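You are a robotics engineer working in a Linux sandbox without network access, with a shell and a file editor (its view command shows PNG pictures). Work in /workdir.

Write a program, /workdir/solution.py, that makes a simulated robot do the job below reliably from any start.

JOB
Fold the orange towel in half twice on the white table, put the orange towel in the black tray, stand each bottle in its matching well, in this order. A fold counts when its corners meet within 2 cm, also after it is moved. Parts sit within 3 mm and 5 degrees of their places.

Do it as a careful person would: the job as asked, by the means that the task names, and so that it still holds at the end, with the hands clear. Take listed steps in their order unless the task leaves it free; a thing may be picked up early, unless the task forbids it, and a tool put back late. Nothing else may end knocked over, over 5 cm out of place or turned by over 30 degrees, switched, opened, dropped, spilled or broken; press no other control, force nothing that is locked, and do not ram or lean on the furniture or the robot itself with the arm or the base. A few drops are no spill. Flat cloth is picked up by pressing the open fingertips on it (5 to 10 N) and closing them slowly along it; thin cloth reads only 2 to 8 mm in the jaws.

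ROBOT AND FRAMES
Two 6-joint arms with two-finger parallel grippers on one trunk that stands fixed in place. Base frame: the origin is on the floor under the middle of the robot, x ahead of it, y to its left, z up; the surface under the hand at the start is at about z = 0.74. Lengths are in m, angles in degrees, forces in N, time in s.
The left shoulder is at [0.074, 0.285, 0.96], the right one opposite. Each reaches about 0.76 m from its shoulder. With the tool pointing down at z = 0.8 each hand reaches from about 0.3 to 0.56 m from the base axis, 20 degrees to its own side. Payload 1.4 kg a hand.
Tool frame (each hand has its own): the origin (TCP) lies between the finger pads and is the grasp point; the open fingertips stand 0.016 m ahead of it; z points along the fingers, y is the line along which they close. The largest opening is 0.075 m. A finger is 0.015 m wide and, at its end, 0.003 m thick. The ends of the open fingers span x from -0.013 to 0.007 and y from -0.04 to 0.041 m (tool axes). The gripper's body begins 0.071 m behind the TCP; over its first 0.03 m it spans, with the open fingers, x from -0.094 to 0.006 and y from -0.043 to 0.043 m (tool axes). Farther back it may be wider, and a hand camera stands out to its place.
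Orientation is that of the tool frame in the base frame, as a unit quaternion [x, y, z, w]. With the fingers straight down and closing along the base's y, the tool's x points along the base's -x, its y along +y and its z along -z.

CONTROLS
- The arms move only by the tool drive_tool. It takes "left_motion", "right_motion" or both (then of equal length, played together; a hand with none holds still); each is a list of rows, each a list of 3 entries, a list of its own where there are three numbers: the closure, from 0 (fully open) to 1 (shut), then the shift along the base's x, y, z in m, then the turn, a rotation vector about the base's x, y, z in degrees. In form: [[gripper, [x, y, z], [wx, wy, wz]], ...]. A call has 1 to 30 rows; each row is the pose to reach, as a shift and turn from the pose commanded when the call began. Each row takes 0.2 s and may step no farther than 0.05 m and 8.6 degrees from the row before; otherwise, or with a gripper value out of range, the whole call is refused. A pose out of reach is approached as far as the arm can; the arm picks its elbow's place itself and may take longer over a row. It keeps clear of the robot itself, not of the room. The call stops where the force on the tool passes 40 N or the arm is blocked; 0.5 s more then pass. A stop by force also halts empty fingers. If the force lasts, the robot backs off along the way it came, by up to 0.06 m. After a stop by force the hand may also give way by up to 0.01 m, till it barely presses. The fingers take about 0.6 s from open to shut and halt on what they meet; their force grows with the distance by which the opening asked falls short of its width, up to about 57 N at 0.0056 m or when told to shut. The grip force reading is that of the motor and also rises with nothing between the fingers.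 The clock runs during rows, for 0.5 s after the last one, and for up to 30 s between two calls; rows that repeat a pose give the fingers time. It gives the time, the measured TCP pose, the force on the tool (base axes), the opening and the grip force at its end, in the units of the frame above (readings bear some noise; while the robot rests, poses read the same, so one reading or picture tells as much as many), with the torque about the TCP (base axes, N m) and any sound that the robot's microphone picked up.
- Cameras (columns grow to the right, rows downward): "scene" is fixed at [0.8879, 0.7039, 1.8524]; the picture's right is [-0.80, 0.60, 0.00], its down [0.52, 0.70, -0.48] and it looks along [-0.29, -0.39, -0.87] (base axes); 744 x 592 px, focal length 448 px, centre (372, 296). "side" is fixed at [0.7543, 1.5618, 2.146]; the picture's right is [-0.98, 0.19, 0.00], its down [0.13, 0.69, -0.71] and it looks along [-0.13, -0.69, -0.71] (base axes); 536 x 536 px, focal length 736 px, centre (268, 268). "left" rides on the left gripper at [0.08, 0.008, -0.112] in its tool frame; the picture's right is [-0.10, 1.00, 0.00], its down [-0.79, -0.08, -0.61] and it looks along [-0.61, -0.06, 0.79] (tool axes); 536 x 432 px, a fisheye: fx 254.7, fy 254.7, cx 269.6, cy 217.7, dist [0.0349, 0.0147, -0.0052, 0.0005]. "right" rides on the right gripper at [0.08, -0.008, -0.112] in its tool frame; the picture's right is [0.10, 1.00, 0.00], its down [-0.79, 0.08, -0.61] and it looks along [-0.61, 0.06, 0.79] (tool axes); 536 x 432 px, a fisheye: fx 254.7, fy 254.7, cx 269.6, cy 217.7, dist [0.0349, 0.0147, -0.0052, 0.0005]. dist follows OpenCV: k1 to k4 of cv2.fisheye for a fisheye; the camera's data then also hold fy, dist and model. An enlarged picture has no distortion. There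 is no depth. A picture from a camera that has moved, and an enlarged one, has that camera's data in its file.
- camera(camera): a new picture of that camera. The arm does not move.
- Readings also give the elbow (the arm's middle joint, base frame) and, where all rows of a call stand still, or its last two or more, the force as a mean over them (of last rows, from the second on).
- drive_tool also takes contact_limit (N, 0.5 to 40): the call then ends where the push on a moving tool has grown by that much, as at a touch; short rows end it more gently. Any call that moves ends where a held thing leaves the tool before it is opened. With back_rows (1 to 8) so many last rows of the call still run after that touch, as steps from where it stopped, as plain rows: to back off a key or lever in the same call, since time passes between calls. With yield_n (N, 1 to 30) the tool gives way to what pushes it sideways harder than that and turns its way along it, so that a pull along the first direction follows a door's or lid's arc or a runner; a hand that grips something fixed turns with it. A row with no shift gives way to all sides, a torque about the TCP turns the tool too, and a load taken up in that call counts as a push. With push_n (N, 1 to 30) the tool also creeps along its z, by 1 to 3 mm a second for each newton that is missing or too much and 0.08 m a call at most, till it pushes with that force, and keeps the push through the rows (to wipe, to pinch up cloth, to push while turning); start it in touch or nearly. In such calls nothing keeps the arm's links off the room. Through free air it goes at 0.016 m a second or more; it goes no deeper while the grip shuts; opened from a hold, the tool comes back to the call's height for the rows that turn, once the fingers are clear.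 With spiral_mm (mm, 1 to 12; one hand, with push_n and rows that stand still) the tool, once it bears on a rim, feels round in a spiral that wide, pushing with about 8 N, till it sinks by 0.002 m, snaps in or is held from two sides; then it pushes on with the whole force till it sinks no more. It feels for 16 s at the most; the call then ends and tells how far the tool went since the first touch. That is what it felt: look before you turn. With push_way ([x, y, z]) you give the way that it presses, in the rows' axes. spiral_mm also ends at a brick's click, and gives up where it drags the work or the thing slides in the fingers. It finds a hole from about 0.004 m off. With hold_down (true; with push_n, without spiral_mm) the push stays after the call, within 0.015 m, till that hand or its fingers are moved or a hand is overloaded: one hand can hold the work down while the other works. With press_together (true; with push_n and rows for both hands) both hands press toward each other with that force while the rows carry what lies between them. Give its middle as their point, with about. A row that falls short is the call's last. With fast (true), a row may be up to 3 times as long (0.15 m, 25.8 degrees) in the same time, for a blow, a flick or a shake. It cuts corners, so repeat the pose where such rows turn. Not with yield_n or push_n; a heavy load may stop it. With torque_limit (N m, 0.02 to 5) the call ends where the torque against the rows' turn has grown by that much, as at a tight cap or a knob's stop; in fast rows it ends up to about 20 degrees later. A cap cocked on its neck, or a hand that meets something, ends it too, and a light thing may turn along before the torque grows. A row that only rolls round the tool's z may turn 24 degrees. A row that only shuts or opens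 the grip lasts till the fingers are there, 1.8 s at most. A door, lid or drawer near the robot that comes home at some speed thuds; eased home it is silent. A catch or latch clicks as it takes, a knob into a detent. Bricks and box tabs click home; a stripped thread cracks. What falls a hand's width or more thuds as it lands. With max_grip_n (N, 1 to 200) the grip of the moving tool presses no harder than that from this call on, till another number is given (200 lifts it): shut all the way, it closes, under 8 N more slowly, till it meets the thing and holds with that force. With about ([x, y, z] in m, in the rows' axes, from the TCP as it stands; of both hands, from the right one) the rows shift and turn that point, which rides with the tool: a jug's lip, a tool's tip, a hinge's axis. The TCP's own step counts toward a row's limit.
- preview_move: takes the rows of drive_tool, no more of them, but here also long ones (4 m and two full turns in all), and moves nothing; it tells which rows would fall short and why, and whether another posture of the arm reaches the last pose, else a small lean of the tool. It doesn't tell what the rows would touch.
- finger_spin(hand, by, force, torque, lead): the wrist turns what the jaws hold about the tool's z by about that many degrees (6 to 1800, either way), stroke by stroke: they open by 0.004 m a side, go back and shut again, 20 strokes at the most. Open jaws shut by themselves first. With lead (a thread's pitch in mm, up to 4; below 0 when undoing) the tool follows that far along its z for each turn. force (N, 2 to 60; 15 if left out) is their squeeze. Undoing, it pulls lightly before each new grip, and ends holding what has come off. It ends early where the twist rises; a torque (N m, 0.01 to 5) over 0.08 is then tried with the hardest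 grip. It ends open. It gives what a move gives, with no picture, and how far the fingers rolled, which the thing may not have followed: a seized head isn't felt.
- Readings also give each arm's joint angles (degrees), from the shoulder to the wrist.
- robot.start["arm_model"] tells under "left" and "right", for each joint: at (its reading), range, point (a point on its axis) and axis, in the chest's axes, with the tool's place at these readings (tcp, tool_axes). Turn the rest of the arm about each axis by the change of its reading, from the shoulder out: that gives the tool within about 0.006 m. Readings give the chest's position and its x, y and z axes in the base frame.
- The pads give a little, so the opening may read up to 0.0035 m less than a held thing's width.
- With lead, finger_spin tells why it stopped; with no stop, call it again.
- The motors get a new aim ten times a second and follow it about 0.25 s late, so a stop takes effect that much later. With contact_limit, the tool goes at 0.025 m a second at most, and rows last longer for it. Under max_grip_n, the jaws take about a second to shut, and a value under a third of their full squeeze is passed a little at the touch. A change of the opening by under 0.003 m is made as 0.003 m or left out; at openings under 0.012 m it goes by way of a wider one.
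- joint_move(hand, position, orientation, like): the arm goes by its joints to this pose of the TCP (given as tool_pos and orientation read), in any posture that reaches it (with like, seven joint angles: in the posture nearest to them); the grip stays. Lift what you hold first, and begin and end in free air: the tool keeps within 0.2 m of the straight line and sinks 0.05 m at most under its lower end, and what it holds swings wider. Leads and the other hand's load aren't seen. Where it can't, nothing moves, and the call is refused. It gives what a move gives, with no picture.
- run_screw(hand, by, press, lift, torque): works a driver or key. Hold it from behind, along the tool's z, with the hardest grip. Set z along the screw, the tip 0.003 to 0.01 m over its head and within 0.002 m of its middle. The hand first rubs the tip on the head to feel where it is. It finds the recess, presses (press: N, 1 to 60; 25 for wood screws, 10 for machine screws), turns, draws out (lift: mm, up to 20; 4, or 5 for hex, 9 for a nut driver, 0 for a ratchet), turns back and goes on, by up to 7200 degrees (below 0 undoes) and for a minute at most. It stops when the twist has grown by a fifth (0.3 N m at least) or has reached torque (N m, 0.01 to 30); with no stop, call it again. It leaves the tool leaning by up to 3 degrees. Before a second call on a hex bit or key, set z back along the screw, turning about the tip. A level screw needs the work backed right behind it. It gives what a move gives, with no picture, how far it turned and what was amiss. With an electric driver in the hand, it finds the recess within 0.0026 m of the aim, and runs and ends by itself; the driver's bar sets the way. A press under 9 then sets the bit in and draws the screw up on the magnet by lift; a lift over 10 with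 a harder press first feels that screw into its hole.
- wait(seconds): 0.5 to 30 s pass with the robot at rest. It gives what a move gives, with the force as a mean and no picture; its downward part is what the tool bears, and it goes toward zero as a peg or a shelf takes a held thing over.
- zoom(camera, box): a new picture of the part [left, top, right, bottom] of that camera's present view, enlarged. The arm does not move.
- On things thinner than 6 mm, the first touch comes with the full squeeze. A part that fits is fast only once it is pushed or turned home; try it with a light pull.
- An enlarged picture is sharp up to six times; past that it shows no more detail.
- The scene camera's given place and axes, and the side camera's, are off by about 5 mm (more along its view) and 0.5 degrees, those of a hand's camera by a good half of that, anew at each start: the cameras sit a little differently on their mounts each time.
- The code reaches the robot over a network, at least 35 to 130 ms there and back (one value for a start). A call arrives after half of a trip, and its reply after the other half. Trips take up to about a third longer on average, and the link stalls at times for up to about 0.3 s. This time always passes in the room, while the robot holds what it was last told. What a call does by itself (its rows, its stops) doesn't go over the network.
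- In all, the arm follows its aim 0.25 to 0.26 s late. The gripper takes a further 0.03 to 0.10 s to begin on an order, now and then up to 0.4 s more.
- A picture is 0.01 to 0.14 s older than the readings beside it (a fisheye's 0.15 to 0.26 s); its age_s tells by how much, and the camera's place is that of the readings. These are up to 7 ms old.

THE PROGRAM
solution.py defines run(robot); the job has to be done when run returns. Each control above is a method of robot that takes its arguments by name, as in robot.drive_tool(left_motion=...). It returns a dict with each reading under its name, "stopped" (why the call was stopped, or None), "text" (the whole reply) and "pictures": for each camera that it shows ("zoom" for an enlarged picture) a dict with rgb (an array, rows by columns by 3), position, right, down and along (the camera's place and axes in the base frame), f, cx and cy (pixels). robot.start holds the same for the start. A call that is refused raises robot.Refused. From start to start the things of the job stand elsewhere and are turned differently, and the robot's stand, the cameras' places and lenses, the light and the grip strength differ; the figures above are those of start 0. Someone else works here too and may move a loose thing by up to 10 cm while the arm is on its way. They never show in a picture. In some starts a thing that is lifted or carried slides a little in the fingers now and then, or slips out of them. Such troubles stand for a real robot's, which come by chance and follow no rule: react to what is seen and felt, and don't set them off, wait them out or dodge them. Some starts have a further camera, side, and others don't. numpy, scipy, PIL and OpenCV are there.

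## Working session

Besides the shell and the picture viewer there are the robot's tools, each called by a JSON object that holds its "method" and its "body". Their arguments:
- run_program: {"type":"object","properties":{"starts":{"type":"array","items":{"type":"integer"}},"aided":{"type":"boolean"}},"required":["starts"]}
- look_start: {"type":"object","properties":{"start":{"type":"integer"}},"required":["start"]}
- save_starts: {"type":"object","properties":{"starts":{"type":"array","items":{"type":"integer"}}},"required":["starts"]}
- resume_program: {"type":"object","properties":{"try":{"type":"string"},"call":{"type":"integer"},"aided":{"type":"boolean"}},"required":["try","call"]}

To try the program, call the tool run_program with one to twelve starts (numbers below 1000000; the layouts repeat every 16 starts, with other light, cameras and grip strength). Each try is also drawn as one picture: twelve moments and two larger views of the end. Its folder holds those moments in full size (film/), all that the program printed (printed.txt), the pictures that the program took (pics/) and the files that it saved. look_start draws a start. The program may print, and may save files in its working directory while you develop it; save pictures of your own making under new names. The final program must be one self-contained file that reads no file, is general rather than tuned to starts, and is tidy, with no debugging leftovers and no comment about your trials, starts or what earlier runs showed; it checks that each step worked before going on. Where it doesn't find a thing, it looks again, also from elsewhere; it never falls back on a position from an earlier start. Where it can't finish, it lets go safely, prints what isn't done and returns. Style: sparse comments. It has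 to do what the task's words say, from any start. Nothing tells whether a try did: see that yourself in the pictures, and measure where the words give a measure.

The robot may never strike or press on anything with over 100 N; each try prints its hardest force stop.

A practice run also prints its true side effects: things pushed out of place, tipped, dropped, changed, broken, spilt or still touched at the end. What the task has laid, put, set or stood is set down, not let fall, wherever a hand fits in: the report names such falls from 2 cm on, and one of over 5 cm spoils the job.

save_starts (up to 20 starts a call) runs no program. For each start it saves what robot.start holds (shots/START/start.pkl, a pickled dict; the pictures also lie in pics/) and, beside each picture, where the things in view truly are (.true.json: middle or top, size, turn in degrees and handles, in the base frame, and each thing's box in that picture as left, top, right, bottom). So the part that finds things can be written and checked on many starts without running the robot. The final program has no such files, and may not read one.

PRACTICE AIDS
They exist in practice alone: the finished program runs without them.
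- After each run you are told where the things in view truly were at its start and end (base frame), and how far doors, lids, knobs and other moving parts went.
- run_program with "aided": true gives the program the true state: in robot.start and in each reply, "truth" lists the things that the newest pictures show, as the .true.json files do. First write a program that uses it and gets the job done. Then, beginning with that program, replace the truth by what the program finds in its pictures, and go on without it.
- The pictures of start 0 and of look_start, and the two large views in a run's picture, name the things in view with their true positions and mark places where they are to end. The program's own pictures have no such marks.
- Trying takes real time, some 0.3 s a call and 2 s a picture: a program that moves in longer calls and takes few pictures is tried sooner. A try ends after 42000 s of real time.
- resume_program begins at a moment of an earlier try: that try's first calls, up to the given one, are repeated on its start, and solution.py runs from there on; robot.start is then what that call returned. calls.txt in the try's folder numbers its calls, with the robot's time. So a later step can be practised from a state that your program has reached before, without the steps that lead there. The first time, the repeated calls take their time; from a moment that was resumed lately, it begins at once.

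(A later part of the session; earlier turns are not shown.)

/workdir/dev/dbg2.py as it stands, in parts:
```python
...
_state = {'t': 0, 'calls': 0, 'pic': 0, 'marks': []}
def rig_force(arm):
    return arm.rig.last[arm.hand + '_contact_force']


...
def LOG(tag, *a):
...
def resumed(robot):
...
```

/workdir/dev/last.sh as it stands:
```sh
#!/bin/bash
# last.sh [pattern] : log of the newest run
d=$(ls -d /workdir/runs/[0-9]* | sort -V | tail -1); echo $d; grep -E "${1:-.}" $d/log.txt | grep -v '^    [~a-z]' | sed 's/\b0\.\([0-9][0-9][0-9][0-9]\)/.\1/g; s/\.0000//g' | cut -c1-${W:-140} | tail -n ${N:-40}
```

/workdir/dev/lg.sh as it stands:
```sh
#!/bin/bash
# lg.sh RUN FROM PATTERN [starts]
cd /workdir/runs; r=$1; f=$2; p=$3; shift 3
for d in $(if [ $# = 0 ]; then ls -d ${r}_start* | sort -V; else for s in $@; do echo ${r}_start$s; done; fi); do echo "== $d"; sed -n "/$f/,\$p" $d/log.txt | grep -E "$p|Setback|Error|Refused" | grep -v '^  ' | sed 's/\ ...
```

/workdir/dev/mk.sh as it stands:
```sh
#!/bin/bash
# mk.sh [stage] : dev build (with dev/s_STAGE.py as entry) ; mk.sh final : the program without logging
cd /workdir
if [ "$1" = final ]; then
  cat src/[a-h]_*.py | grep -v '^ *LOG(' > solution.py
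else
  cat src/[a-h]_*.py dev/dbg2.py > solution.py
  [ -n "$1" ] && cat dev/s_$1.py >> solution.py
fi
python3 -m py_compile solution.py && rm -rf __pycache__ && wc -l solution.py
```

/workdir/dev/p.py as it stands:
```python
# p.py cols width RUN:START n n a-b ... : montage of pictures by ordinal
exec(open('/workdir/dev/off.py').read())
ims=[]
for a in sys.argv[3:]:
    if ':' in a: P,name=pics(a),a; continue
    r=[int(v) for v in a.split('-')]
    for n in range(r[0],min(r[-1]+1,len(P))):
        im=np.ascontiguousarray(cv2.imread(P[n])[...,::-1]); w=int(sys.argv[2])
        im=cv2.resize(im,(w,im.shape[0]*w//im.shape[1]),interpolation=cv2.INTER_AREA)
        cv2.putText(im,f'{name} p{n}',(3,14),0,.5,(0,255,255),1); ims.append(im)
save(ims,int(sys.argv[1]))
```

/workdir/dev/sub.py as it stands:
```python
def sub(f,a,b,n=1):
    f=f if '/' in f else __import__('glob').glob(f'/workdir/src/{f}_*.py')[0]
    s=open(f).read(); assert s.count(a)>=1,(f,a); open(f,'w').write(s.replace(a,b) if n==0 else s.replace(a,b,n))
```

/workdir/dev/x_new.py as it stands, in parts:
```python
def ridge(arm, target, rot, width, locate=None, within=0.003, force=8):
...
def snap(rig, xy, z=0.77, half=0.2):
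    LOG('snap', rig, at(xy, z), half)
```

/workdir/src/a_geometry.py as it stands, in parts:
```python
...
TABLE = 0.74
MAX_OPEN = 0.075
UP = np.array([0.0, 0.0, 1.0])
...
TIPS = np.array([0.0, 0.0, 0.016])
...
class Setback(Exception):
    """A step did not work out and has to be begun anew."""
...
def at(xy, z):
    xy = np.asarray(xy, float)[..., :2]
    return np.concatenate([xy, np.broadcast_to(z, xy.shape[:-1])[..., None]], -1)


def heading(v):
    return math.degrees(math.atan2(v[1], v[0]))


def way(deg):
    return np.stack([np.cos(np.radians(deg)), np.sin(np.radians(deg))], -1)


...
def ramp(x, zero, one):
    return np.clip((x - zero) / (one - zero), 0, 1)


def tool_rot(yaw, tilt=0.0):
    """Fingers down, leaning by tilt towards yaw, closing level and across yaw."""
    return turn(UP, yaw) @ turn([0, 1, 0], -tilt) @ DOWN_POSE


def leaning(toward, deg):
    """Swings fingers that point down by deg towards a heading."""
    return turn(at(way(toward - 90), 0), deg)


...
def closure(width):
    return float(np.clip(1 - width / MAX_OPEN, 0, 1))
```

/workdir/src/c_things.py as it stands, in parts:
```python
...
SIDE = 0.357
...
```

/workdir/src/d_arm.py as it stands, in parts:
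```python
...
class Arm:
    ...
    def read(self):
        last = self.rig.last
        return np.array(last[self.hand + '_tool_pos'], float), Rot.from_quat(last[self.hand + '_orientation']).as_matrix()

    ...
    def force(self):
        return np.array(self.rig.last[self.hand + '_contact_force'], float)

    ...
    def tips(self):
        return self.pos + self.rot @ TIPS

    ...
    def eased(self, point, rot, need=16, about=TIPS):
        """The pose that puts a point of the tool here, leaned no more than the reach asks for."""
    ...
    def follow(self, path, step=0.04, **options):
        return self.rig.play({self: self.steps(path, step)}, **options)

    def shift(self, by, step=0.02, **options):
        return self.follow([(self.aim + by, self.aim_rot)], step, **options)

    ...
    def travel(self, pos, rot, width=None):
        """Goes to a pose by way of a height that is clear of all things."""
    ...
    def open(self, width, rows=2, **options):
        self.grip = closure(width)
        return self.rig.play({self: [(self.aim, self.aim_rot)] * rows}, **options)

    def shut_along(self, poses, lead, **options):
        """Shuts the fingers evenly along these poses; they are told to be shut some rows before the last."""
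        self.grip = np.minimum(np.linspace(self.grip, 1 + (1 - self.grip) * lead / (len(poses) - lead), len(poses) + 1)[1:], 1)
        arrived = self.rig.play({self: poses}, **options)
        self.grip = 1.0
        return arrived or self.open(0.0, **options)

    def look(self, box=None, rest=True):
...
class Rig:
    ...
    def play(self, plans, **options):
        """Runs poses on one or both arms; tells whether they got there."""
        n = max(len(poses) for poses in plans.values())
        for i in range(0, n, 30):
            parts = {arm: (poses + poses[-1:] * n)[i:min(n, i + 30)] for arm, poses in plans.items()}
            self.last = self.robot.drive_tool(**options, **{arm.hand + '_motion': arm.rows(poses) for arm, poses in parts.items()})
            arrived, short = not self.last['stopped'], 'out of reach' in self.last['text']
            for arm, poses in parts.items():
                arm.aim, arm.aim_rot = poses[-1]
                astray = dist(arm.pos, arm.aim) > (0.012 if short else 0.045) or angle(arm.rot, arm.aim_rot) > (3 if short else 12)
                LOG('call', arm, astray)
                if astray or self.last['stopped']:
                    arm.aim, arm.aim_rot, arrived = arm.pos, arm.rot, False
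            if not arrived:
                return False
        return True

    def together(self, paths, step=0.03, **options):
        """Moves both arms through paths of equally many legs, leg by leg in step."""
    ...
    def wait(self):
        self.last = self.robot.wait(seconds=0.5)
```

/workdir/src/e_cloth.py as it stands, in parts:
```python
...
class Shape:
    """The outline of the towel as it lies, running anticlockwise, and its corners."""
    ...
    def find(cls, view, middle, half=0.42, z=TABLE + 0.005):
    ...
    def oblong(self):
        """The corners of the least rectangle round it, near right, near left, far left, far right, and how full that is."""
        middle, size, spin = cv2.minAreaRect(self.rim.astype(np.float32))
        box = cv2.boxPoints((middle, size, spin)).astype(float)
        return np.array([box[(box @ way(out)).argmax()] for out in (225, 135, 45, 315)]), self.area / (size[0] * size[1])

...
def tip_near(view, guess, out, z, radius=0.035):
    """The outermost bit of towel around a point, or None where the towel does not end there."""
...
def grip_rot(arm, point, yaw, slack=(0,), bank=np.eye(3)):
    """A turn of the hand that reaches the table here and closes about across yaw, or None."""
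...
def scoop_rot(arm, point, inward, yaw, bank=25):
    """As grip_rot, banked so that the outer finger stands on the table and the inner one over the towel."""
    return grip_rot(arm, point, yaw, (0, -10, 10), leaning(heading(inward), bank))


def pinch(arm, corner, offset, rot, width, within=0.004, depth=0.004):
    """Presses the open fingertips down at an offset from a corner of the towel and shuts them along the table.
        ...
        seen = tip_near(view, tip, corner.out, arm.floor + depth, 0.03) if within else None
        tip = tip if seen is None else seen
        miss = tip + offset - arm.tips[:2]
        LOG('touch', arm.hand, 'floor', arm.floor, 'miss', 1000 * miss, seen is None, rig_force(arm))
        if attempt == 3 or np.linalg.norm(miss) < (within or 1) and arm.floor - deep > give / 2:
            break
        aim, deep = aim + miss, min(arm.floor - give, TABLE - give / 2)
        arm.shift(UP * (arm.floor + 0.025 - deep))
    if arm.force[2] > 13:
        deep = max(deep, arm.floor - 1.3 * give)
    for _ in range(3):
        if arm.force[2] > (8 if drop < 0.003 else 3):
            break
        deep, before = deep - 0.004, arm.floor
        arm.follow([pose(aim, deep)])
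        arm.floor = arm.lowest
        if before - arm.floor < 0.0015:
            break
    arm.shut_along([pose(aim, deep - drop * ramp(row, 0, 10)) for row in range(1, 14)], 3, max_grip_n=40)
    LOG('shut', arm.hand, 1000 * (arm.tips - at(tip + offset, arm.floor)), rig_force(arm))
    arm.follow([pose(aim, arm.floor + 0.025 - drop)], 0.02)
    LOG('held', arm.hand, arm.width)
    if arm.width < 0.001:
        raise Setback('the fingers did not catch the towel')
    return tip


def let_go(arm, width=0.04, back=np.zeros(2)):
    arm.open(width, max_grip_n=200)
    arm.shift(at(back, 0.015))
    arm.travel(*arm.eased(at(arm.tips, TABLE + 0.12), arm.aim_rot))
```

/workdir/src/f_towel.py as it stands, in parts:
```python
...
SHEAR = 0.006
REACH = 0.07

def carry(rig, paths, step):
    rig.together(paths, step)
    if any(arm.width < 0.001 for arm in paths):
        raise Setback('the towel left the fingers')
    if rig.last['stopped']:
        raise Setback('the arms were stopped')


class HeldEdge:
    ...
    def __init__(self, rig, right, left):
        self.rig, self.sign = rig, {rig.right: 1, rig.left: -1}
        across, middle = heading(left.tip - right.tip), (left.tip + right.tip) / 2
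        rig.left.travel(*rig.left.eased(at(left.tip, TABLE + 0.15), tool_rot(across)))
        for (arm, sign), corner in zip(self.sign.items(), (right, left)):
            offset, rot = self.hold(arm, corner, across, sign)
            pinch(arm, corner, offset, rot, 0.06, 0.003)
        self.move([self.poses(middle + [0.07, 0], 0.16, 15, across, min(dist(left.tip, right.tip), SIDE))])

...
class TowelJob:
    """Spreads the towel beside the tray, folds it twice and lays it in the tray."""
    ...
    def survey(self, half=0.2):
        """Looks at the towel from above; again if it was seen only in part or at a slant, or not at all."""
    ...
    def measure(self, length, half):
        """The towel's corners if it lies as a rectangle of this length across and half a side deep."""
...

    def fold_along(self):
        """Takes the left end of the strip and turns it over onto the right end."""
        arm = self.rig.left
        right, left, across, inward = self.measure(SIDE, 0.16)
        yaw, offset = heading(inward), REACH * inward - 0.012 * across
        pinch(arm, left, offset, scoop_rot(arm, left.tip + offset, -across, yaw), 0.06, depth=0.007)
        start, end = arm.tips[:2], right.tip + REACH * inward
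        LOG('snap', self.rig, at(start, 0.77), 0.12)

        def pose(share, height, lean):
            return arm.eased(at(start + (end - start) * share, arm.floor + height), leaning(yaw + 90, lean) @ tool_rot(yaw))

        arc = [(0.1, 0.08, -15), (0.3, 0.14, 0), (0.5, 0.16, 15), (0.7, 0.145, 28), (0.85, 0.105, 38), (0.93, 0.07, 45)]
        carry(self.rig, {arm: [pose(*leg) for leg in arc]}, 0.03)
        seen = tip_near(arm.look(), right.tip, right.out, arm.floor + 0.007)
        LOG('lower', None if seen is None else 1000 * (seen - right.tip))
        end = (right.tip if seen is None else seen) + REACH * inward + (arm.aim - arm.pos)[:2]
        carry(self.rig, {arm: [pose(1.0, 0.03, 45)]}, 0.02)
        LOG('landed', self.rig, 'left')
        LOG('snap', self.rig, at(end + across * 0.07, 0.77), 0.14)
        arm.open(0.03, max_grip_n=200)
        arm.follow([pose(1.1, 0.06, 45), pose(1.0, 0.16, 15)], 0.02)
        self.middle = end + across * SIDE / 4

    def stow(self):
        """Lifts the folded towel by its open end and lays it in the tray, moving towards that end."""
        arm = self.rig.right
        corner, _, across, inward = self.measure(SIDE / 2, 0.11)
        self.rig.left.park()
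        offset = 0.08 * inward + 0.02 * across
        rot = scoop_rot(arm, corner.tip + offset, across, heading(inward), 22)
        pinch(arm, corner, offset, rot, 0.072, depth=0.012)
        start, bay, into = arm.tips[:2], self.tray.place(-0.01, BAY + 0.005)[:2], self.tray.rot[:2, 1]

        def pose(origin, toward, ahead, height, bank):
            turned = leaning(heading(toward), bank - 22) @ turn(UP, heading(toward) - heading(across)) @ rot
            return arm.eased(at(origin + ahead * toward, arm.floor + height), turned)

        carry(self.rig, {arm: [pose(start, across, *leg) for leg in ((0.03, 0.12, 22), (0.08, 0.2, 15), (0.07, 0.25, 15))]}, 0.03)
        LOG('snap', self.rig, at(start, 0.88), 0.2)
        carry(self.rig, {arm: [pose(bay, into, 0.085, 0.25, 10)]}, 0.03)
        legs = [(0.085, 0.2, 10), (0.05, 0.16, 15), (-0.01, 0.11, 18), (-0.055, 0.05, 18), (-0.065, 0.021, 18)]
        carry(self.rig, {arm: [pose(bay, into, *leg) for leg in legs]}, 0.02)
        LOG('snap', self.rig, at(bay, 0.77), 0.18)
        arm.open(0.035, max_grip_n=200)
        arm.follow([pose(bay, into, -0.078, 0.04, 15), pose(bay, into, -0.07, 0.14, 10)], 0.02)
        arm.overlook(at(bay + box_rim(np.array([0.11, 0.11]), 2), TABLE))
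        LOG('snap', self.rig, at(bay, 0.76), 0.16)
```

```bash
cd /workdir && python3 - <<'EOF'
exec(open('dev/sub.py').read())
sub('d','''        arrived = self.rig.play({self: poses}, **options)
        self.grip = 1.0
        return arrived or self.open(0.0, **options)
''','''        arrived = self.rig.play({self: poses}, **options)
        self.grip = 1.0 if arrived else closure(self.width)
        return arrived
''')
sub('e','''    if arm.force[2] > 13:
        deep = max(deep, arm.floor - 1.3 * give)
    for _ in range(3):
        if arm.force[2] > (8 if drop < 0.003 else 3):
            break''','''    wanted = 8 if drop < 0.003 else 3
    if arm.force[2] > wanted + 5:
        deep = max(deep, arm.floor - max(0.003, (arm.floor - deep) * (wanted + 3) / arm.force[2]))
    for _ in range(3):
        if arm.force[2] > wanted:
            break''')
sub('e','''    arm.shut_along([pose(aim, deep - drop * ramp(row, 0, 10)) for row in range(1, 14)], 3, max_grip_n=40)
''','''    shut = arm.shut_along([pose(aim, deep - drop * ramp(row, 0.5, 10)) for row in range(1, 14)], 3, max_grip_n=40)
''')
sub('e','''    if arm.width < 0.001:
        raise''','''    if not shut or arm.width < 0.001:
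        raise''')
sub('e','''def let_go(arm''','''def scoop(arm, corner, offset, rot, width, depth=0.004):
    """A pinch with a banked hand, tried up to three times."""
    for left in (2, 1, 0):
        try:
            return pinch(arm, corner, offset, rot, width, 0.003, depth)
        except Setback as setback:
            LOG('setback', setback)
            let_go(arm)
            if not left:
                raise


def let_go(arm''')
sub('f','''            pinch(arm, corner, offset, rot, 0.06, 0.003)''','''            scoop(arm, corner, offset, rot, 0.06)''')
s=open('src/f_towel.py').read()
a=s.index("    def fold_along(self):"); b=s.index("    def stow(self):")
s=s[:a]+'''    def fold_along(self):
        """Takes the left end of the strip and turns it over onto the right end."""
        arm = self.rig.left
        right, left, across, inward = self.measure(SIDE, 0.16)
        yaw, offset = heading(inward), REACH * inward - 0.018 * across
        scoop(arm, left, offset, scoop_rot(arm, left.tip + offset, -across, yaw), 0.07, 0.007)
        end = right.tip + REACH * inward
        LOG('snap', self.rig, at(arm.tips, 0.77), 0.12)

        def pose(short, height, lean):
            return arm.eased(at(end + short * across, arm.floor + height), leaning(yaw + 90, lean) @ tool_rot(yaw))

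        carry(self.rig, {arm: [pose(*leg) for leg in ((0.31, 0.08, -15), (0.24, 0.135, 0), (0.17, 0.15, 15), (0.11, 0.135, 28))]}, 0.03)
        seen = tip_near(arm.look(), right.tip, right.out, arm.floor + 0.007)
        LOG('lower', None if seen is None else 1000 * (seen - right.tip))
        LOG('snap', self.rig, at(end + across * 0.07, 0.8), 0.14)
        end = (right.tip if seen is None else seen) + REACH * inward + (arm.aim - arm.pos)[:2]
        carry(self.rig, {arm: [pose(*leg) for leg in ((0.068, 0.105, 35), (0.045, 0.075, 40), (0.025, 0.045, 40), (0.014, 0.028, 40))]}, 0.015)
        LOG('landed', self.rig, 'left')
        LOG('snap', self.rig, at(end + across * 0.07, 0.77), 0.14)
        arm.open(0.022, max_grip_n=200)
        arm.follow([pose(-0.012, 0.045, 40), pose(-0.02, 0.08, 35), pose(0.0, 0.16, 15)], 0.02)
        self.middle = end + across * SIDE / 4

'''+s[b:]
open('src/f_towel.py','w').write(s)
EOF
cat > dev/s_f2.py <<'EOF'


def stage(robot):
    rig, tray = resumed(robot)
    job = TowelJob(rig, tray)
    job.middle = job.low + [0.11, SIDE / 2]
    LOG('stage', 'fold2')
    job.fold_along()
    LOG('stage', 'stow')
    job.measure(SIDE / 2, 0.11)
EOF
dev/mk.sh f2
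```

```text
1787 solution.py
```

{"method": "resume_program", "body": {"try": "054_start11", "call": 254, "aided": true}}

```text
start 11: the program ran to its end; ended at 401 s after 38 calls; force stops 0; side effects: none; picture: runs/057_start11/film.png
truly, at the start (base frame, m): orange towel middle [0.482, 0.33, 0.759], its own corners [[0.441, 0.406, 0.744], [0.368, 0.296, 0.743], [0.646, 0.242, 0.745], [0.479, 0.433, 0.747]], 32% lying open; white table top [0.65, 0.115, 0.74], turned -90.0 degrees; black tray top [0.47, -0.108, 0.744], turned -90.0 degrees; glaze bottle middle [0.496, -0.403, 0.795], turned -163.0 degrees; polish bottle middle [0.49, -0.294, 0.795], turned -110.0 degrees; sealant bottle middle [0.338, -0.301, 0.79], turned 148.0 degrees; compound bottle middle [0.413, -0.314, 0.79], turned 54.0 degrees; wax bottle middle [0.42, -0.432, 0.785], turned 91.0 degrees; black tray middle [0.47, -0.075, 0.755], turned -90.0 degrees
truly, at the end (base frame, m): orange towel middle [0.455, 0.254, 0.751], its own corners [[0.401, 0.19, 0.759], [0.36, 0.131, 0.754], [0.357, 0.14, 0.743], [0.37, 0.242, 0.756]], 33% lying open; white table top [0.65, 0.115, 0.74], turned -90.0 degrees; black tray top [0.47, -0.108, 0.744], turned -90.0 degrees; glaze bottle middle [0.496, -0.403, 0.795], turned -163.0 degrees; polish bottle middle [0.49, -0.294, 0.795], turned -110.0 degrees; sealant bottle middle [0.338, -0.301, 0.79], turned 148.0 degrees; compound bottle middle [0.413, -0.314, 0.79], turned 54.0 degrees; wax bottle middle [0.42, -0.432, 0.785], turned 91.0 degrees; black tray middle [0.47, -0.075, 0.755], turned -90.0 degrees
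```

```bash
cd /workdir && W=160 dev/last.sh
```

```text
/workdir/runs/057_start11
[0 p0] stage fold2
[4 p1] call left astray [-138.    -1.3   25.4] 20.4000 left hand out of reach, approached as far as the arm can: row 1 (row 1: the arm would meet the other arm;
[6 p2] shape .5044  (((385 485) (360 131) (357 140) (388 495)) .5200)
[6 p2] oblong (.3783 .1858) .9144 84.3085
[7 p3] snap (357 140 743) (3 -9 12) (388 495 745) (-3 -10 4)
[11 p4] hover left [0. 0.]
[15 p5] touch left floor .7446 miss [-6.6  9.3] False (-2.3000 -1.9000 6.2000)
[20 p6] touch left floor .7447 miss [-.9394  .2798] False (-.2000 -.1000 4.3000)
[21 p6] shut left [4.2 0.1 6.8] (.2000 1.2000 4.8000)
[22 p6] held left .0036
[23 p7] snap (357 140 743) (3 -9 11) (389 492 751) (-5 -9 2)
[24 p7] call left astray [ 2.4 26.4  5.4] 3.6000 left hand out of reach, approached as far as the arm can: row 13 (row 13: the arm would meet the other arm; sho
[26 p8] lower None
[27 p9] snap (357 140 743) (3 -9 11) (375 235 808) (20 -19 52)
[28 p9] call left astray [ 12.8 123.9 113.9] 13.7000 left hand out of reach, approached as far as the arm can: row 1 (row 1: the arm would meet the other arm; s
[30 p10] landed .1395 .1386
[31 p11] snap (357 140 743) (3 -9 11) (375 235 808) (20 -18 52)
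[33 p11] call left astray [ 14.8 131.3 -20.1] 15.9000 left hand out of reach, approached as far as the arm can: row 1 (row 1: the arm would meet the other arm; 
[33 p11] stage stow
[34 p11] call left astray [ 70.5  10.5 -93.2] 21.3000 left hand out of reach, approached as far as the arm can: row 3 (row 3: the arm would meet the other arm; 
[36 p12] shape .2432 .1069 (((401 190) (360 131) (357 140) (370 242)) .3300)
[36 p12] oblong (.2351 .1940) .6797 84.6424
[37 p13] snap (357 140 743) (3 -9 11) (370 242 756) (31 -52 3)
[37 p13] crash Traceback (most recent call last):
  File "solution.py", line 1774, in run
  File "solution.py", line 1787, in stage
  File "solution.py", line 1124, in measure
<run_path>.Setback: the fold came out crooked
```

```bash
cd /workdir && python3 - <<'EOF'
exec(open('dev/sub.py').read())
sub('f','''    rig.together(paths, step)
    if any''','''    arrived = rig.together(paths, step)
    if any''')
sub('f','''    if rig.last['stopped']:
        raise Setback('the arms were stopped')''','''    if not arrived:
        raise Setback('the arms were held up')''')
EOF
dev/mk.sh f2
```

```text
1787 solution.py
```

{"method": "resume_program", "body": {"try": "054_start11", "call": 255, "aided": true}}

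```text
start 11: the program ran to its end; ended at 412 s after 41 calls; force stops 0; side effects: none; picture: runs/058_start11/film.png
truly, at the start (base frame, m): orange towel middle [0.482, 0.33, 0.759], its own corners [[0.441, 0.406, 0.744], [0.368, 0.296, 0.743], [0.646, 0.242, 0.745], [0.479, 0.433, 0.747]], 32% lying open; white table top [0.65, 0.115, 0.74], turned -90.0 degrees; black tray top [0.47, -0.108, 0.744], turned -90.0 degrees; glaze bottle middle [0.496, -0.403, 0.795], turned -163.0 degrees; polish bottle middle [0.49, -0.294, 0.795], turned -110.0 degrees; sealant bottle middle [0.338, -0.301, 0.79], turned 148.0 degrees; compound bottle middle [0.413, -0.314, 0.79], turned 54.0 degrees; wax bottle middle [0.42, -0.432, 0.785], turned 91.0 degrees; black tray middle [0.47, -0.075, 0.755], turned -90.0 degrees
truly, at the end (base frame, m): orange towel middle [0.448, 0.227, 0.752], its own corners [[0.388, 0.131, 0.76], [0.36, 0.131, 0.755], [0.356, 0.14, 0.743], [0.342, 0.216, 0.743]], 30% lying open; white table top [0.65, 0.115, 0.74], turned -90.0 degrees; black tray top [0.47, -0.108, 0.744], turned -90.0 degrees; glaze bottle middle [0.496, -0.403, 0.795], turned -163.0 degrees; polish bottle middle [0.49, -0.294, 0.795], turned -110.0 degrees; sealant bottle middle [0.338, -0.301, 0.79], turned 148.0 degrees; compound bottle middle [0.413, -0.314, 0.79], turned 54.0 degrees; wax bottle middle [0.42, -0.432, 0.785], turned 91.0 degrees; black tray middle [0.47, -0.075, 0.755], turned -90.0 degrees
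```

```bash
cd /workdir && W=160 dev/last.sh 'snap|lower|landed|oblong|shut|call|held|Setb'; python3 dev/p.py 4 420 058:11 7-14
```

```text
/workdir/runs/058_start11
[6 p2] oblong (.3736 .1812) .9431 85.3414
[7 p3] snap (357 140 743) (3 -9 12) (388 495 745) (-3 -10 4)
[21 p6] shut left [4.3 1.7 6.7] (-.3000 1 5.1000)
[22 p6] held left .0036
[23 p7] snap (357 140 743) (3 -9 11) (390 492 752) (-6 -9 2)
[26 p8] lower [-2.2  2. ]
[27 p9] snap (357 140 743) (3 -9 11) (351 235 778) (34 -44 77)
[30 p10] landed .0292 .2366
[31 p11] snap ALL 97 (342 216 743) ((14 -76 0) (18 -85 12) (47 -85 17))
[39 p13] oblong (.2187 .1997) .8389 83.5481
[40 p14] snap ALL 97 (342 216 743) ((14 -76 0) (18 -85 12) (46 -85 17))
[40 p14] crash Traceback (most recent call last):
<run_path>.Setback: the fold came out crooked
```

View /tmp/m.png

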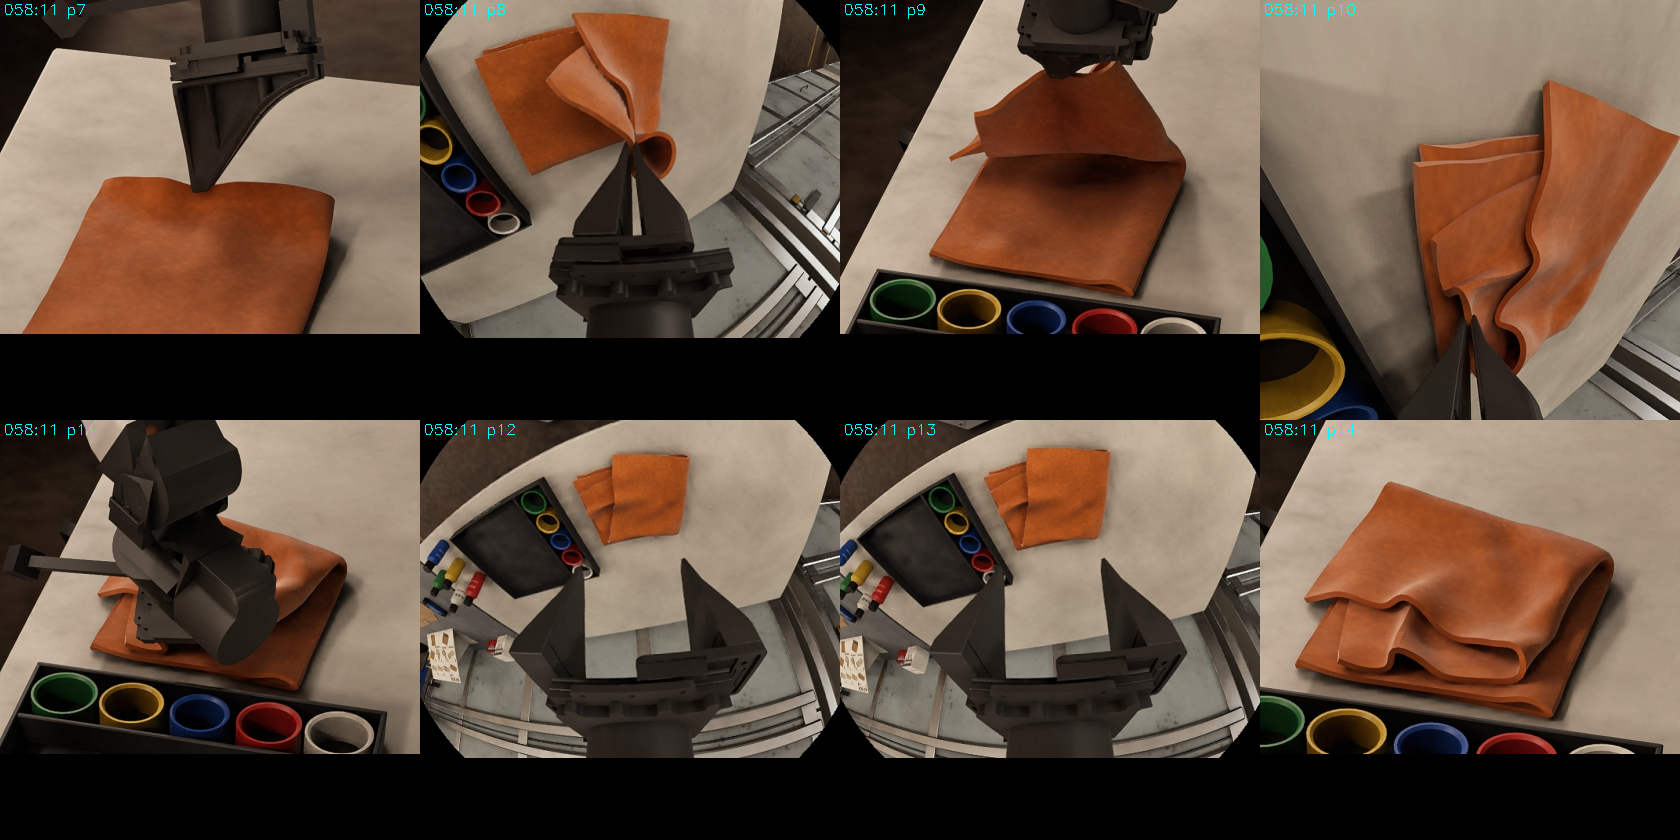

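```bash
cd /workdir && cat dev/s_d2.py; W=150 dev/lg.sh 047 '' 'snap|held|touch|closed'
```

```text
exec(open('/workdir/dev/x_new.py').read())
OFF = 0.0


def stage(robot):
    rig, tray = resumed(robot)
    job, arm = TowelJob(rig, tray), rig.left
    job.middle = job.low + [0.09, 0.18]
    shape = job.survey(0.16)
    box, _ = shape.oblong()
    centre, across = box.mean(0), heading(box[1] - box[0])
    u = way(across)
    snap(rig, centre)
    def locate(view, z):
        s = Shape.find(view, centre, 0.3, z + 0.007)
        r = (s.rim[~s.hidden] - centre) @ u
        near = np.abs((s.rim[~s.hidden] - centre) @ way(across - 90)) < 0.06
        ends = [np.median(r[near & (r * k > 0.13)]) for k in (1, -1)]
        LOG('ends', ends)
        return centre + u * (np.mean(ends) + OFF) if np.isfinite(ends).all() else None
    rot = grip_rot(arm, centre, across - 90)
    p = ridge(arm, centre, rot, 0.07, locate)
    def move(*legs, step=0.03):
        arm.follow([arm.eased(at(p + d * u, arm.floor + h), leaning(across, b) @ rot) for d, h, b in legs], step)
    move((0, 0.08, 0)); snap(rig, centre, 0.8, 0.17)
    move((0, 0.19, 0), (0.07, 0.19, 0))
    rig.wait(); snap(rig, centre + 0.07 * u, 0.85, 0.15)
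    move((0.06, 0.165, 0), (0.02, 0.125, 10), (-0.06, 0.06, 25), (-0.1, 0.03, 35), (-0.125, 0.018, 35))
    snap(rig, centre - 0.04 * u, 0.77, 0.15)
    arm.open(0.04, max_grip_n=200)
    move((-0.15, 0.06, 35), (-0.12, 0.16, 10))
    job.middle = centre - 0.04 * u
    job.survey(0.11)
    snap(rig, centre - 0.04 * u, 0.77, 0.15)
== 047_start7sed: -e expression #1, char 0: no previous regular expression
```

```bash
cd /workdir && cat > dev/s_d2.py <<'EOF'
exec(open('/workdir/dev/x_new.py').read())
OFF = 0.0


def stage(robot):
    rig, tray = resumed(robot)
    job, arm = TowelJob(rig, tray), rig.left
    job.middle = job.low + [0.11, 0.18]
    shape = job.survey(0.16)
    box, _ = shape.oblong()
    centre, across = box.mean(0), heading(box[1] - box[0])
    u = way(across)
    snap(rig, centre)
    def locate(view, z):
        s = Shape.find(view, centre, 0.3, z + 0.007)
        r = (s.rim[~s.hidden] - centre) @ u
        near = np.abs((s.rim[~s.hidden] - centre) @ way(across - 90)) < 0.06
        ends = [np.median(r[near & (r * k > 0.13)]) for k in (1, -1)]
        LOG('ends', ends)
        return centre + u * (np.mean(ends) + OFF) if np.isfinite(ends).all() else None
    rot = grip_rot(arm, centre, across - 90)
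    p = ridge(arm, centre, rot, 0.06, locate)
    def move(*legs, step=0.03):
        arm.follow([arm.eased(at(p + d * u, arm.floor + h), leaning(across, b) @ rot) for d, h, b in legs], step)
    move((0, 0.08, 0)); snap(rig, centre, 0.8, 0.17)
    move((0, 0.2, 0), (-0.15, 0.2, 0))
    rig.wait(); snap(rig, centre - 0.15 * u, 0.85, 0.15)
    move((-0.13, 0.16, 0), (-0.05, 0.15, 0))
    snap(rig, centre - 0.07 * u, 0.83, 0.15)
    move((-0.01, 0.11, -15), (0.035, 0.06, -30), (0.06, 0.03, -40), (0.075, 0.02, -40), step=0.02)
    snap(rig, centre - 0.02 * u, 0.77, 0.15)
    arm.open(0.035, max_grip_n=200)
    move((0.1, 0.05, -40), (0.09, 0.16, -10))
    snap(rig, centre - 0.02 * u, 0.77, 0.15)
EOF
dev/mk.sh d2
```

```text
1811 solution.py
```

{"method": "resume_program", "body": {"try": "054_start11", "call": 255, "aided": true}}

```text
start 11: the program ran to its end; ended at 403 s after 31 calls; force stops 0; side effects: none; picture: runs/059_start11/film.png
truly, at the start (base frame, m): orange towel middle [0.482, 0.33, 0.759], its own corners [[0.441, 0.406, 0.744], [0.368, 0.296, 0.743], [0.646, 0.242, 0.745], [0.479, 0.433, 0.747]], 32% lying open; white table top [0.65, 0.115, 0.74], turned -90.0 degrees; black tray top [0.47, -0.108, 0.744], turned -90.0 degrees; glaze bottle middle [0.496, -0.403, 0.795], turned -163.0 degrees; polish bottle middle [0.49, -0.294, 0.795], turned -110.0 degrees; sealant bottle middle [0.338, -0.301, 0.79], turned 148.0 degrees; compound bottle middle [0.413, -0.314, 0.79], turned 54.0 degrees; wax bottle middle [0.42, -0.432, 0.785], turned 91.0 degrees; black tray middle [0.47, -0.075, 0.755], turned -90.0 degrees
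truly, at the end (base frame, m): orange towel middle [0.45, 0.309, 0.754], its own corners [[0.385, 0.335, 0.743], [0.36, 0.228, 0.755], [0.352, 0.235, 0.744], [0.353, 0.247, 0.743]], 27% lying open; white table top [0.65, 0.115, 0.74], turned -90.0 degrees; black tray top [0.47, -0.108, 0.744], turned -90.0 degrees; glaze bottle middle [0.496, -0.403, 0.795], turned -163.0 degrees; polish bottle middle [0.49, -0.294, 0.795], turned -110.0 degrees; sealant bottle middle [0.338, -0.301, 0.79], turned 148.0 degrees; compound bottle middle [0.413, -0.314, 0.79], turned 54.0 degrees; wax bottle middle [0.42, -0.432, 0.785], turned 91.0 degrees
```

```bash
cd /workdir && W=160 dev/last.sh 'snap|ends|touch|closed|call|held|Setb|rror'; python3 dev/p.py 3 480 059:11 5-11
```

```text
/workdir/runs/059_start11
[7 p3] snap (357 140 743) (3 -9 12) (388 495 745) (-3 -10 4)
[11 p4] ends (.1819 -.1812)
[15 p5] ends (.1775 -.1772)
[15 p5] touch left floor .7426 miss [-1.8 -0.7] False (-.8000 -.9000 6.1000)
[17 p5] closed [2.2 0.3 0.4]
[18 p5] held left .0066
[20 p6] snap (357 186 743) (4 -9 11) (365 433 745) (-2 -12 4)
[23 p7] snap ALL 64 (367 181 770) ((1 -16 0) (1 -46 6) (-3 18 23))
[25 p8] snap (349 229 743) (6 -13 5) (353 247 743) (39 85 11)
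[27 p9] snap (353 235 744) (8 -7 11) (353 247 743) (32 88 0)
[30 p10] snap (352 235 744) (8 -7 11) (353 247 743) (32 88 0)
```

View /tmp/m.png

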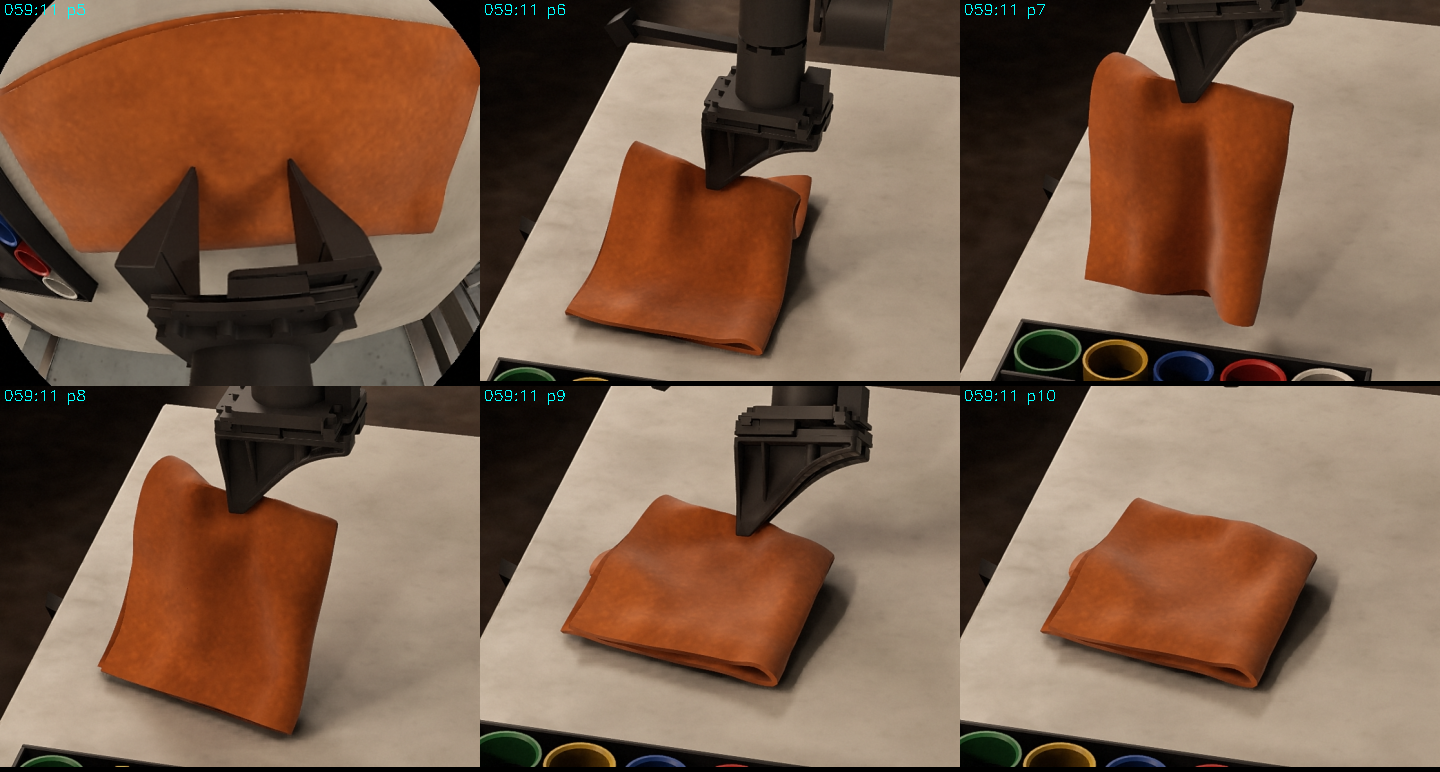

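```bash
cd /workdir && cat > dev/s_bite.py <<'EOF'


def stage(robot):
    rig, tray = resumed(robot)
    job, arm = TowelJob(rig, tray), rig.left
    job.middle = job.low + [0.11, 0.18]
    right, left, across, inward = job.measure(SIDE, 0.16)
    yaw = heading(inward)
    for bank, bite, width in ((25, 0.018, 0.07), (15, 0.018, 0.07), (35, 0.024, 0.075), (18, 0.026, 0.075), (10, 0.02, 0.07)):
        offset = 0.016 * inward - bite * across
        rot = scoop_rot(arm, left.tip + offset, -across, yaw, bank)
        tip = pinch(arm, left, offset, rot, width, 0.003, 0.007)
        left = left._replace(tip=tip)
        p = arm.tips
        out = []
        for path in ([(0.02, 0.06)], [(0.1, 0.13), (0.16, 0.14)]):
            arm.follow([(at(p[:2] - d * across, arm.floor + h) - rot @ TIPS, rot) for d, h in path], 0.02)
            arm.look([190, 150, 350, 280])
            C = _state['corners']
            C = C[np.argsort(-C[:, 1])[:2]]
            out += [round(arm.width, 4), (1000 * (C - arm.tips) @ arm.rot).round().tolist()]
        LOG('bite', bank, bite, *out)
        arm.follow([(at(p[:2] - d * across, arm.floor + h) - rot @ TIPS, rot) for d, h in ((0.08, 0.1), (0.01, 0.04), (-0.005, 0.016))], 0.02)
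        arm.open(0.025, max_grip_n=200)
        arm.shift(at(0.025 * across, 0.02)); arm.shift(UP * 0.06)
        LOG('snap', rig, at(p, 0.76), 0.1)
EOF
dev/mk.sh bite
```

```text
1803 solution.py
```

{"method": "resume_program", "body": {"try": "054_start11", "call": 255, "aided": true}}

```text
start 11: the program ran to its end; ended at 557 s after 148 calls; force stops 0; side effects: none; picture: runs/060_start11/film.png
truly, at the start (base frame, m): orange towel middle [0.482, 0.33, 0.759], its own corners [[0.441, 0.406, 0.744], [0.368, 0.296, 0.743], [0.646, 0.242, 0.745], [0.479, 0.433, 0.747]], 32% lying open; white table top [0.65, 0.115, 0.74], turned -90.0 degrees; black tray top [0.47, -0.108, 0.744], turned -90.0 degrees; glaze bottle middle [0.496, -0.403, 0.795], turned -163.0 degrees; polish bottle middle [0.49, -0.294, 0.795], turned -110.0 degrees; sealant bottle middle [0.338, -0.301, 0.79], turned 148.0 degrees; compound bottle middle [0.413, -0.314, 0.79], turned 54.0 degrees; wax bottle middle [0.42, -0.432, 0.785], turned 91.0 degrees; black tray middle [0.47, -0.075, 0.755], turned -90.0 degrees
truly, at the end (base frame, m): orange towel middle [0.428, 0.317, 0.752], its own corners [[0.367, 0.493, 0.743], [0.35, 0.16, 0.754], [0.347, 0.163, 0.743], [0.334, 0.4, 0.743]], 39% lying open; white table top [0.65, 0.115, 0.74], turned -90.0 degrees; black tray top [0.47, -0.108, 0.744], turned -90.0 degrees; glaze bottle middle [0.496, -0.403, 0.795], turned -163.0 degrees; polish bottle middle [0.49, -0.294, 0.795], turned -110.0 degrees; sealant bottle middle [0.338, -0.301, 0.79], turned 148.0 degrees; compound bottle middle [0.413, -0.314, 0.79], turned 54.0 degrees; wax bottle middle [0.42, -0.432, 0.785], turned 91.0 degrees
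```

```bash
cd /workdir && W=200 dev/last.sh 'snap|bite|call|shut|Setb|rror' | sed 's/\.0\b//g'
```

```text
/workdir/runs/060_start11
[7 p3] snap (357 140 743) (3 -9 12) (388 495 745) (-3 -10 4)
[21 p6] shut left [ 4.  -0.9  4.5] (.8000 .5000 4.3000)
[28 p8] bite 25 .0180 .0029 ((21 -3 -7) (17 -2 -7)) .0029 ((23 -3 -10) (19 -2 -8))
[33 p9] snap (354 142 743) (5 -9 11) (388 493 745) (-10 -7 4)
[57 p14] shut left [-2.8 -3.7  5.2] (.1000 .2000 5.4000)
[64 p16] bite 15 .0180 .0060 ((10 -1 -5) (27 -12 -23)) .0060 ((12 -1 -5) (29 -11 -23))
[69 p17] snap (350 155 743) (5 -9 11) (388 501 744) (-22 -4 6)
[83 p20] shut left [1.1 3.8 3.7] (.5000 .3000 5.1000)
[90 p22] bite 35 .0240 .0027 ((3 69 26) (18 -2 -4)) .0027 ((65 126 67) (20 -1 -6))
[95 p23] snap (350 155 743) (5 -9 11) (366 484 743) (-32 -105 1)
[109 p26] shut left [ 3.8 -0.9  3.5] (1.3000 .8000 6.4000)
[116 p28] bite 18 .0260 .0043 ((23 -1 3) (50 -44 70)) .0043 ((52 115 104) (25 -1 2))
[121 p29] snap (350 155 743) (5 -9 11) (334 389 743) (38 88 0)
[135 p32] shut left [-0.4 -2.8  2.1] (-1.6000 -1.7000 5.1000)
[142 p34] bite 10 .0200 .0052 ((20 -1 1) (44 -35 65)) .0052 ((41 115 122) (22 -1 1))
[147 p35] snap (347 163 743) (3 -3 11) (334 400 743) (33 93 0)
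```

```bash
cd /workdir && python3 - <<'EOF'
exec(open('dev/sub.py').read())
sub('f','REACH = 0.07','REACH = 0.04')
sub('f','''REACH * inward - 0.018 * across
        scoop(arm, left, offset, scoop_rot(arm, left.tip + offset, -across, yaw), 0.07, 0.007)''','''REACH * inward - 0.022 * across
        scoop(arm, left, offset, scoop_rot(arm, left.tip + offset, -across, yaw, 20), 0.075, 0.007)''')
EOF
dev/mk.sh f2
```

```text
1787 solution.py
```

{"method": "resume_program", "body": {"try": "054_start11", "call": 255, "aided": true}}

```text
start 11: the program ran to its end; ended at 416 s after 41 calls; force stops 0; side effects: none; picture: runs/061_start11/film.png
truly, at the start (base frame, m): orange towel middle [0.482, 0.33, 0.759], its own corners [[0.441, 0.406, 0.744], [0.368, 0.296, 0.743], [0.646, 0.242, 0.745], [0.479, 0.433, 0.747]], 32% lying open; white table top [0.65, 0.115, 0.74], turned -90.0 degrees; black tray top [0.47, -0.108, 0.744], turned -90.0 degrees; glaze bottle middle [0.496, -0.403, 0.795], turned -163.0 degrees; polish bottle middle [0.49, -0.294, 0.795], turned -110.0 degrees; sealant bottle middle [0.338, -0.301, 0.79], turned 148.0 degrees; compound bottle middle [0.413, -0.314, 0.79], turned 54.0 degrees; wax bottle middle [0.42, -0.432, 0.785], turned 91.0 degrees; black tray middle [0.47, -0.075, 0.755], turned -90.0 degrees
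truly, at the end (base frame, m): orange towel middle [0.441, 0.224, 0.753], its own corners [[0.354, 0.134, 0.759], [0.359, 0.135, 0.751], [0.356, 0.14, 0.743], [0.355, 0.153, 0.763]], 27% lying open; white table top [0.65, 0.115, 0.74], turned -90.0 degrees; black tray top [0.47, -0.108, 0.744], turned -90.0 degrees; glaze bottle middle [0.496, -0.403, 0.795], turned -163.0 degrees; polish bottle middle [0.49, -0.294, 0.795], turned -110.0 degrees; sealant bottle middle [0.338, -0.301, 0.79], turned 148.0 degrees; compound bottle middle [0.413, -0.314, 0.79], turned 54.0 degrees; wax bottle middle [0.42, -0.432, 0.785], turned 91.0 degrees; black tray middle [0.47, -0.075, 0.755], turned -90.0 degrees
```

```bash
cd /workdir && W=160 dev/last.sh 'snap|lower|landed|oblong|shut|call|held|Setb'; n=$(grep held runs/061_start11/log.txt | sed 's/.* p\([0-9]*\)\].*/\1/'); python3 dev/p.py 3 420 061:11 $((n+1))-$((n+5)) $(grep snap runs/061_start11/log.txt | tail -1 | sed 's/.* p\([0-9]*\)\].*/\1/')
```

```text
/workdir/runs/061_start11
[6 p2] oblong (.3752 .1822) .9359 85.3572
[7 p3] snap (357 140 743) (3 -9 12) (388 495 745) (-3 -10 4)
[21 p6] shut left [5.8 1.7 9.3] (.2000 1 6.7000)
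[22 p6] held left .0034
[23 p7] snap (354 143 743) (4 -5 12) (381 483 771) (13 4 0)
[26 p8] lower [-7.2 13.3]
[27 p9] snap (354 143 743) (4 -5 12) (382 250 891) (-10 -25 2)
[30 p10] landed .0294 .2366
[31 p11] snap ALL 21 (356 140 743) ((3 -5 11) (1 2 37) (5 16 37))
[39 p13] oblong (.1908 .1835) .9348 85.8572
[40 p14] snap ALL 19 (356 140 743) ((3 -5 8) (-2 -6 16) (-1 13 20))
```

View /tmp/m.png

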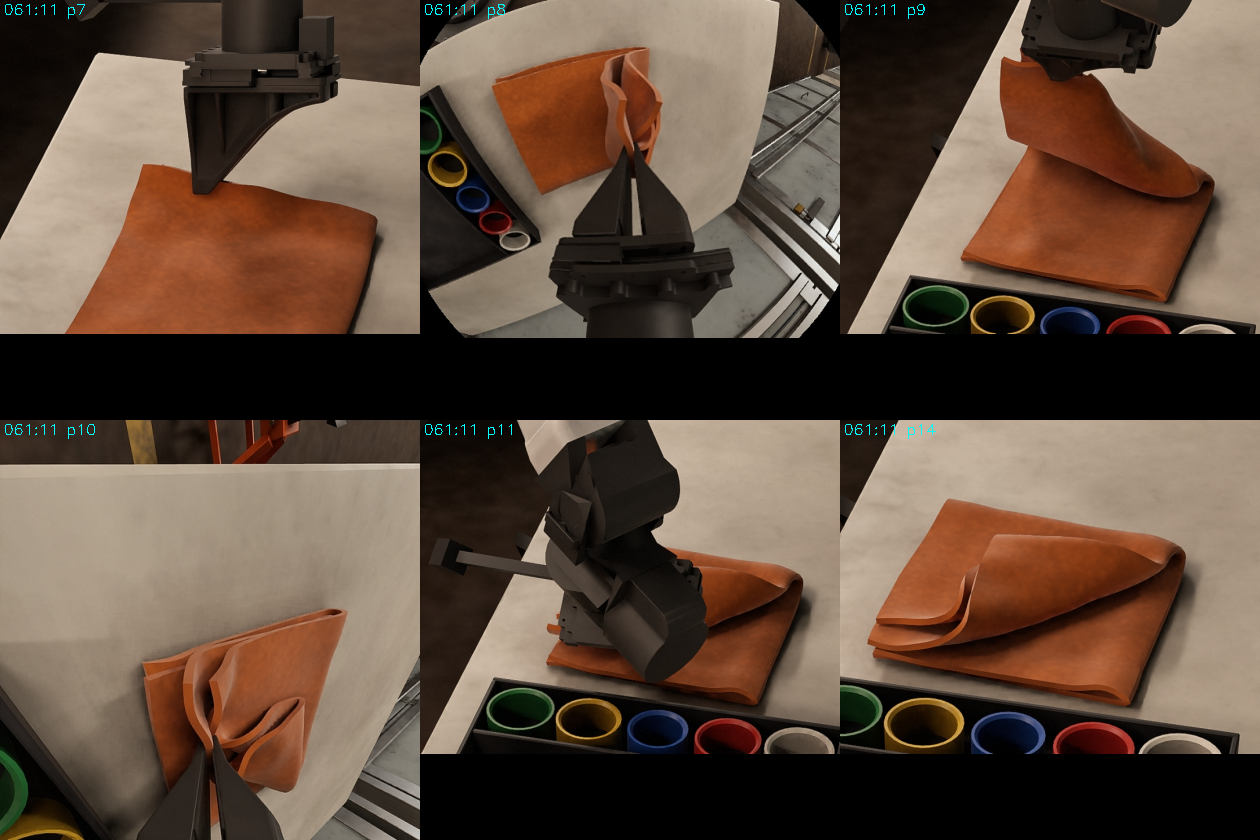

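```bash
cd /workdir && cat > dev/s_rot.py <<'EOF'
SENSE = -1


def stage(robot):
    rig, tray = resumed(robot)
    job, arm = TowelJob(rig, tray), rig.left
    job.middle = job.low + [0.11, 0.18]
    box, _ = job.survey(0.16).oblong()
    centre, across = box.mean(0), heading(box[1] - box[0])
    snap(rig, centre)
    total = 90 + 90 * SENSE - across
    yaw = across - 90
    pose = lambda xy, z, spin: arm.eased(at(xy, z), tool_rot(yaw + spin), 22)
    arm.travel(*pose(centre, TABLE + 0.05, 0), MAX_OPEN)
    aim = centre + (arm.aim - arm.pos)[:2]
    arm.follow([pose(aim, TABLE + 0.03, 0), pose(aim, TABLE - 0.006, 0)], 0.008)
    LOG('press', 1000 * (arm.tips - at(centre, TABLE)), rig_force(arm))
    goal = job.low + [SIDE / 2, 0.01]
    def along(t):
        a = math.radians(across + total * t)
        return pose([aim[0] + (goal[0] - aim[0]) * min(1, 2 * t), goal[1] + SIDE / 2 * abs(math.sin(a)) + SIDE / 4 * abs(math.cos(a))], TABLE - 0.006, total * t)
    for ts in (np.linspace(0.05, 0.5, 10), np.linspace(0.55, 1, 10)):
        arm.follow([along(t) for t in ts], 0.015)
        LOG('press', 1000 * (arm.tips), rig_force(arm))
        snap(rig, arm.tips[:2], 0.77, 0.22)
    arm.shift(UP * 0.05); arm.shift(UP * 0.1)
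    job.middle = goal + [0, SIDE / 4]
    box, full = job.survey(0.16).oblong()
    LOG('box', 1000 * box, full, _state['towel'])
    snap(rig, job.middle, 0.77, 0.22)
EOF
echo "exec(open('/workdir/dev/x_new.py').read())" >> dev/dbg2.py; dev/mk.sh rot
```

```text
1808 solution.py
```

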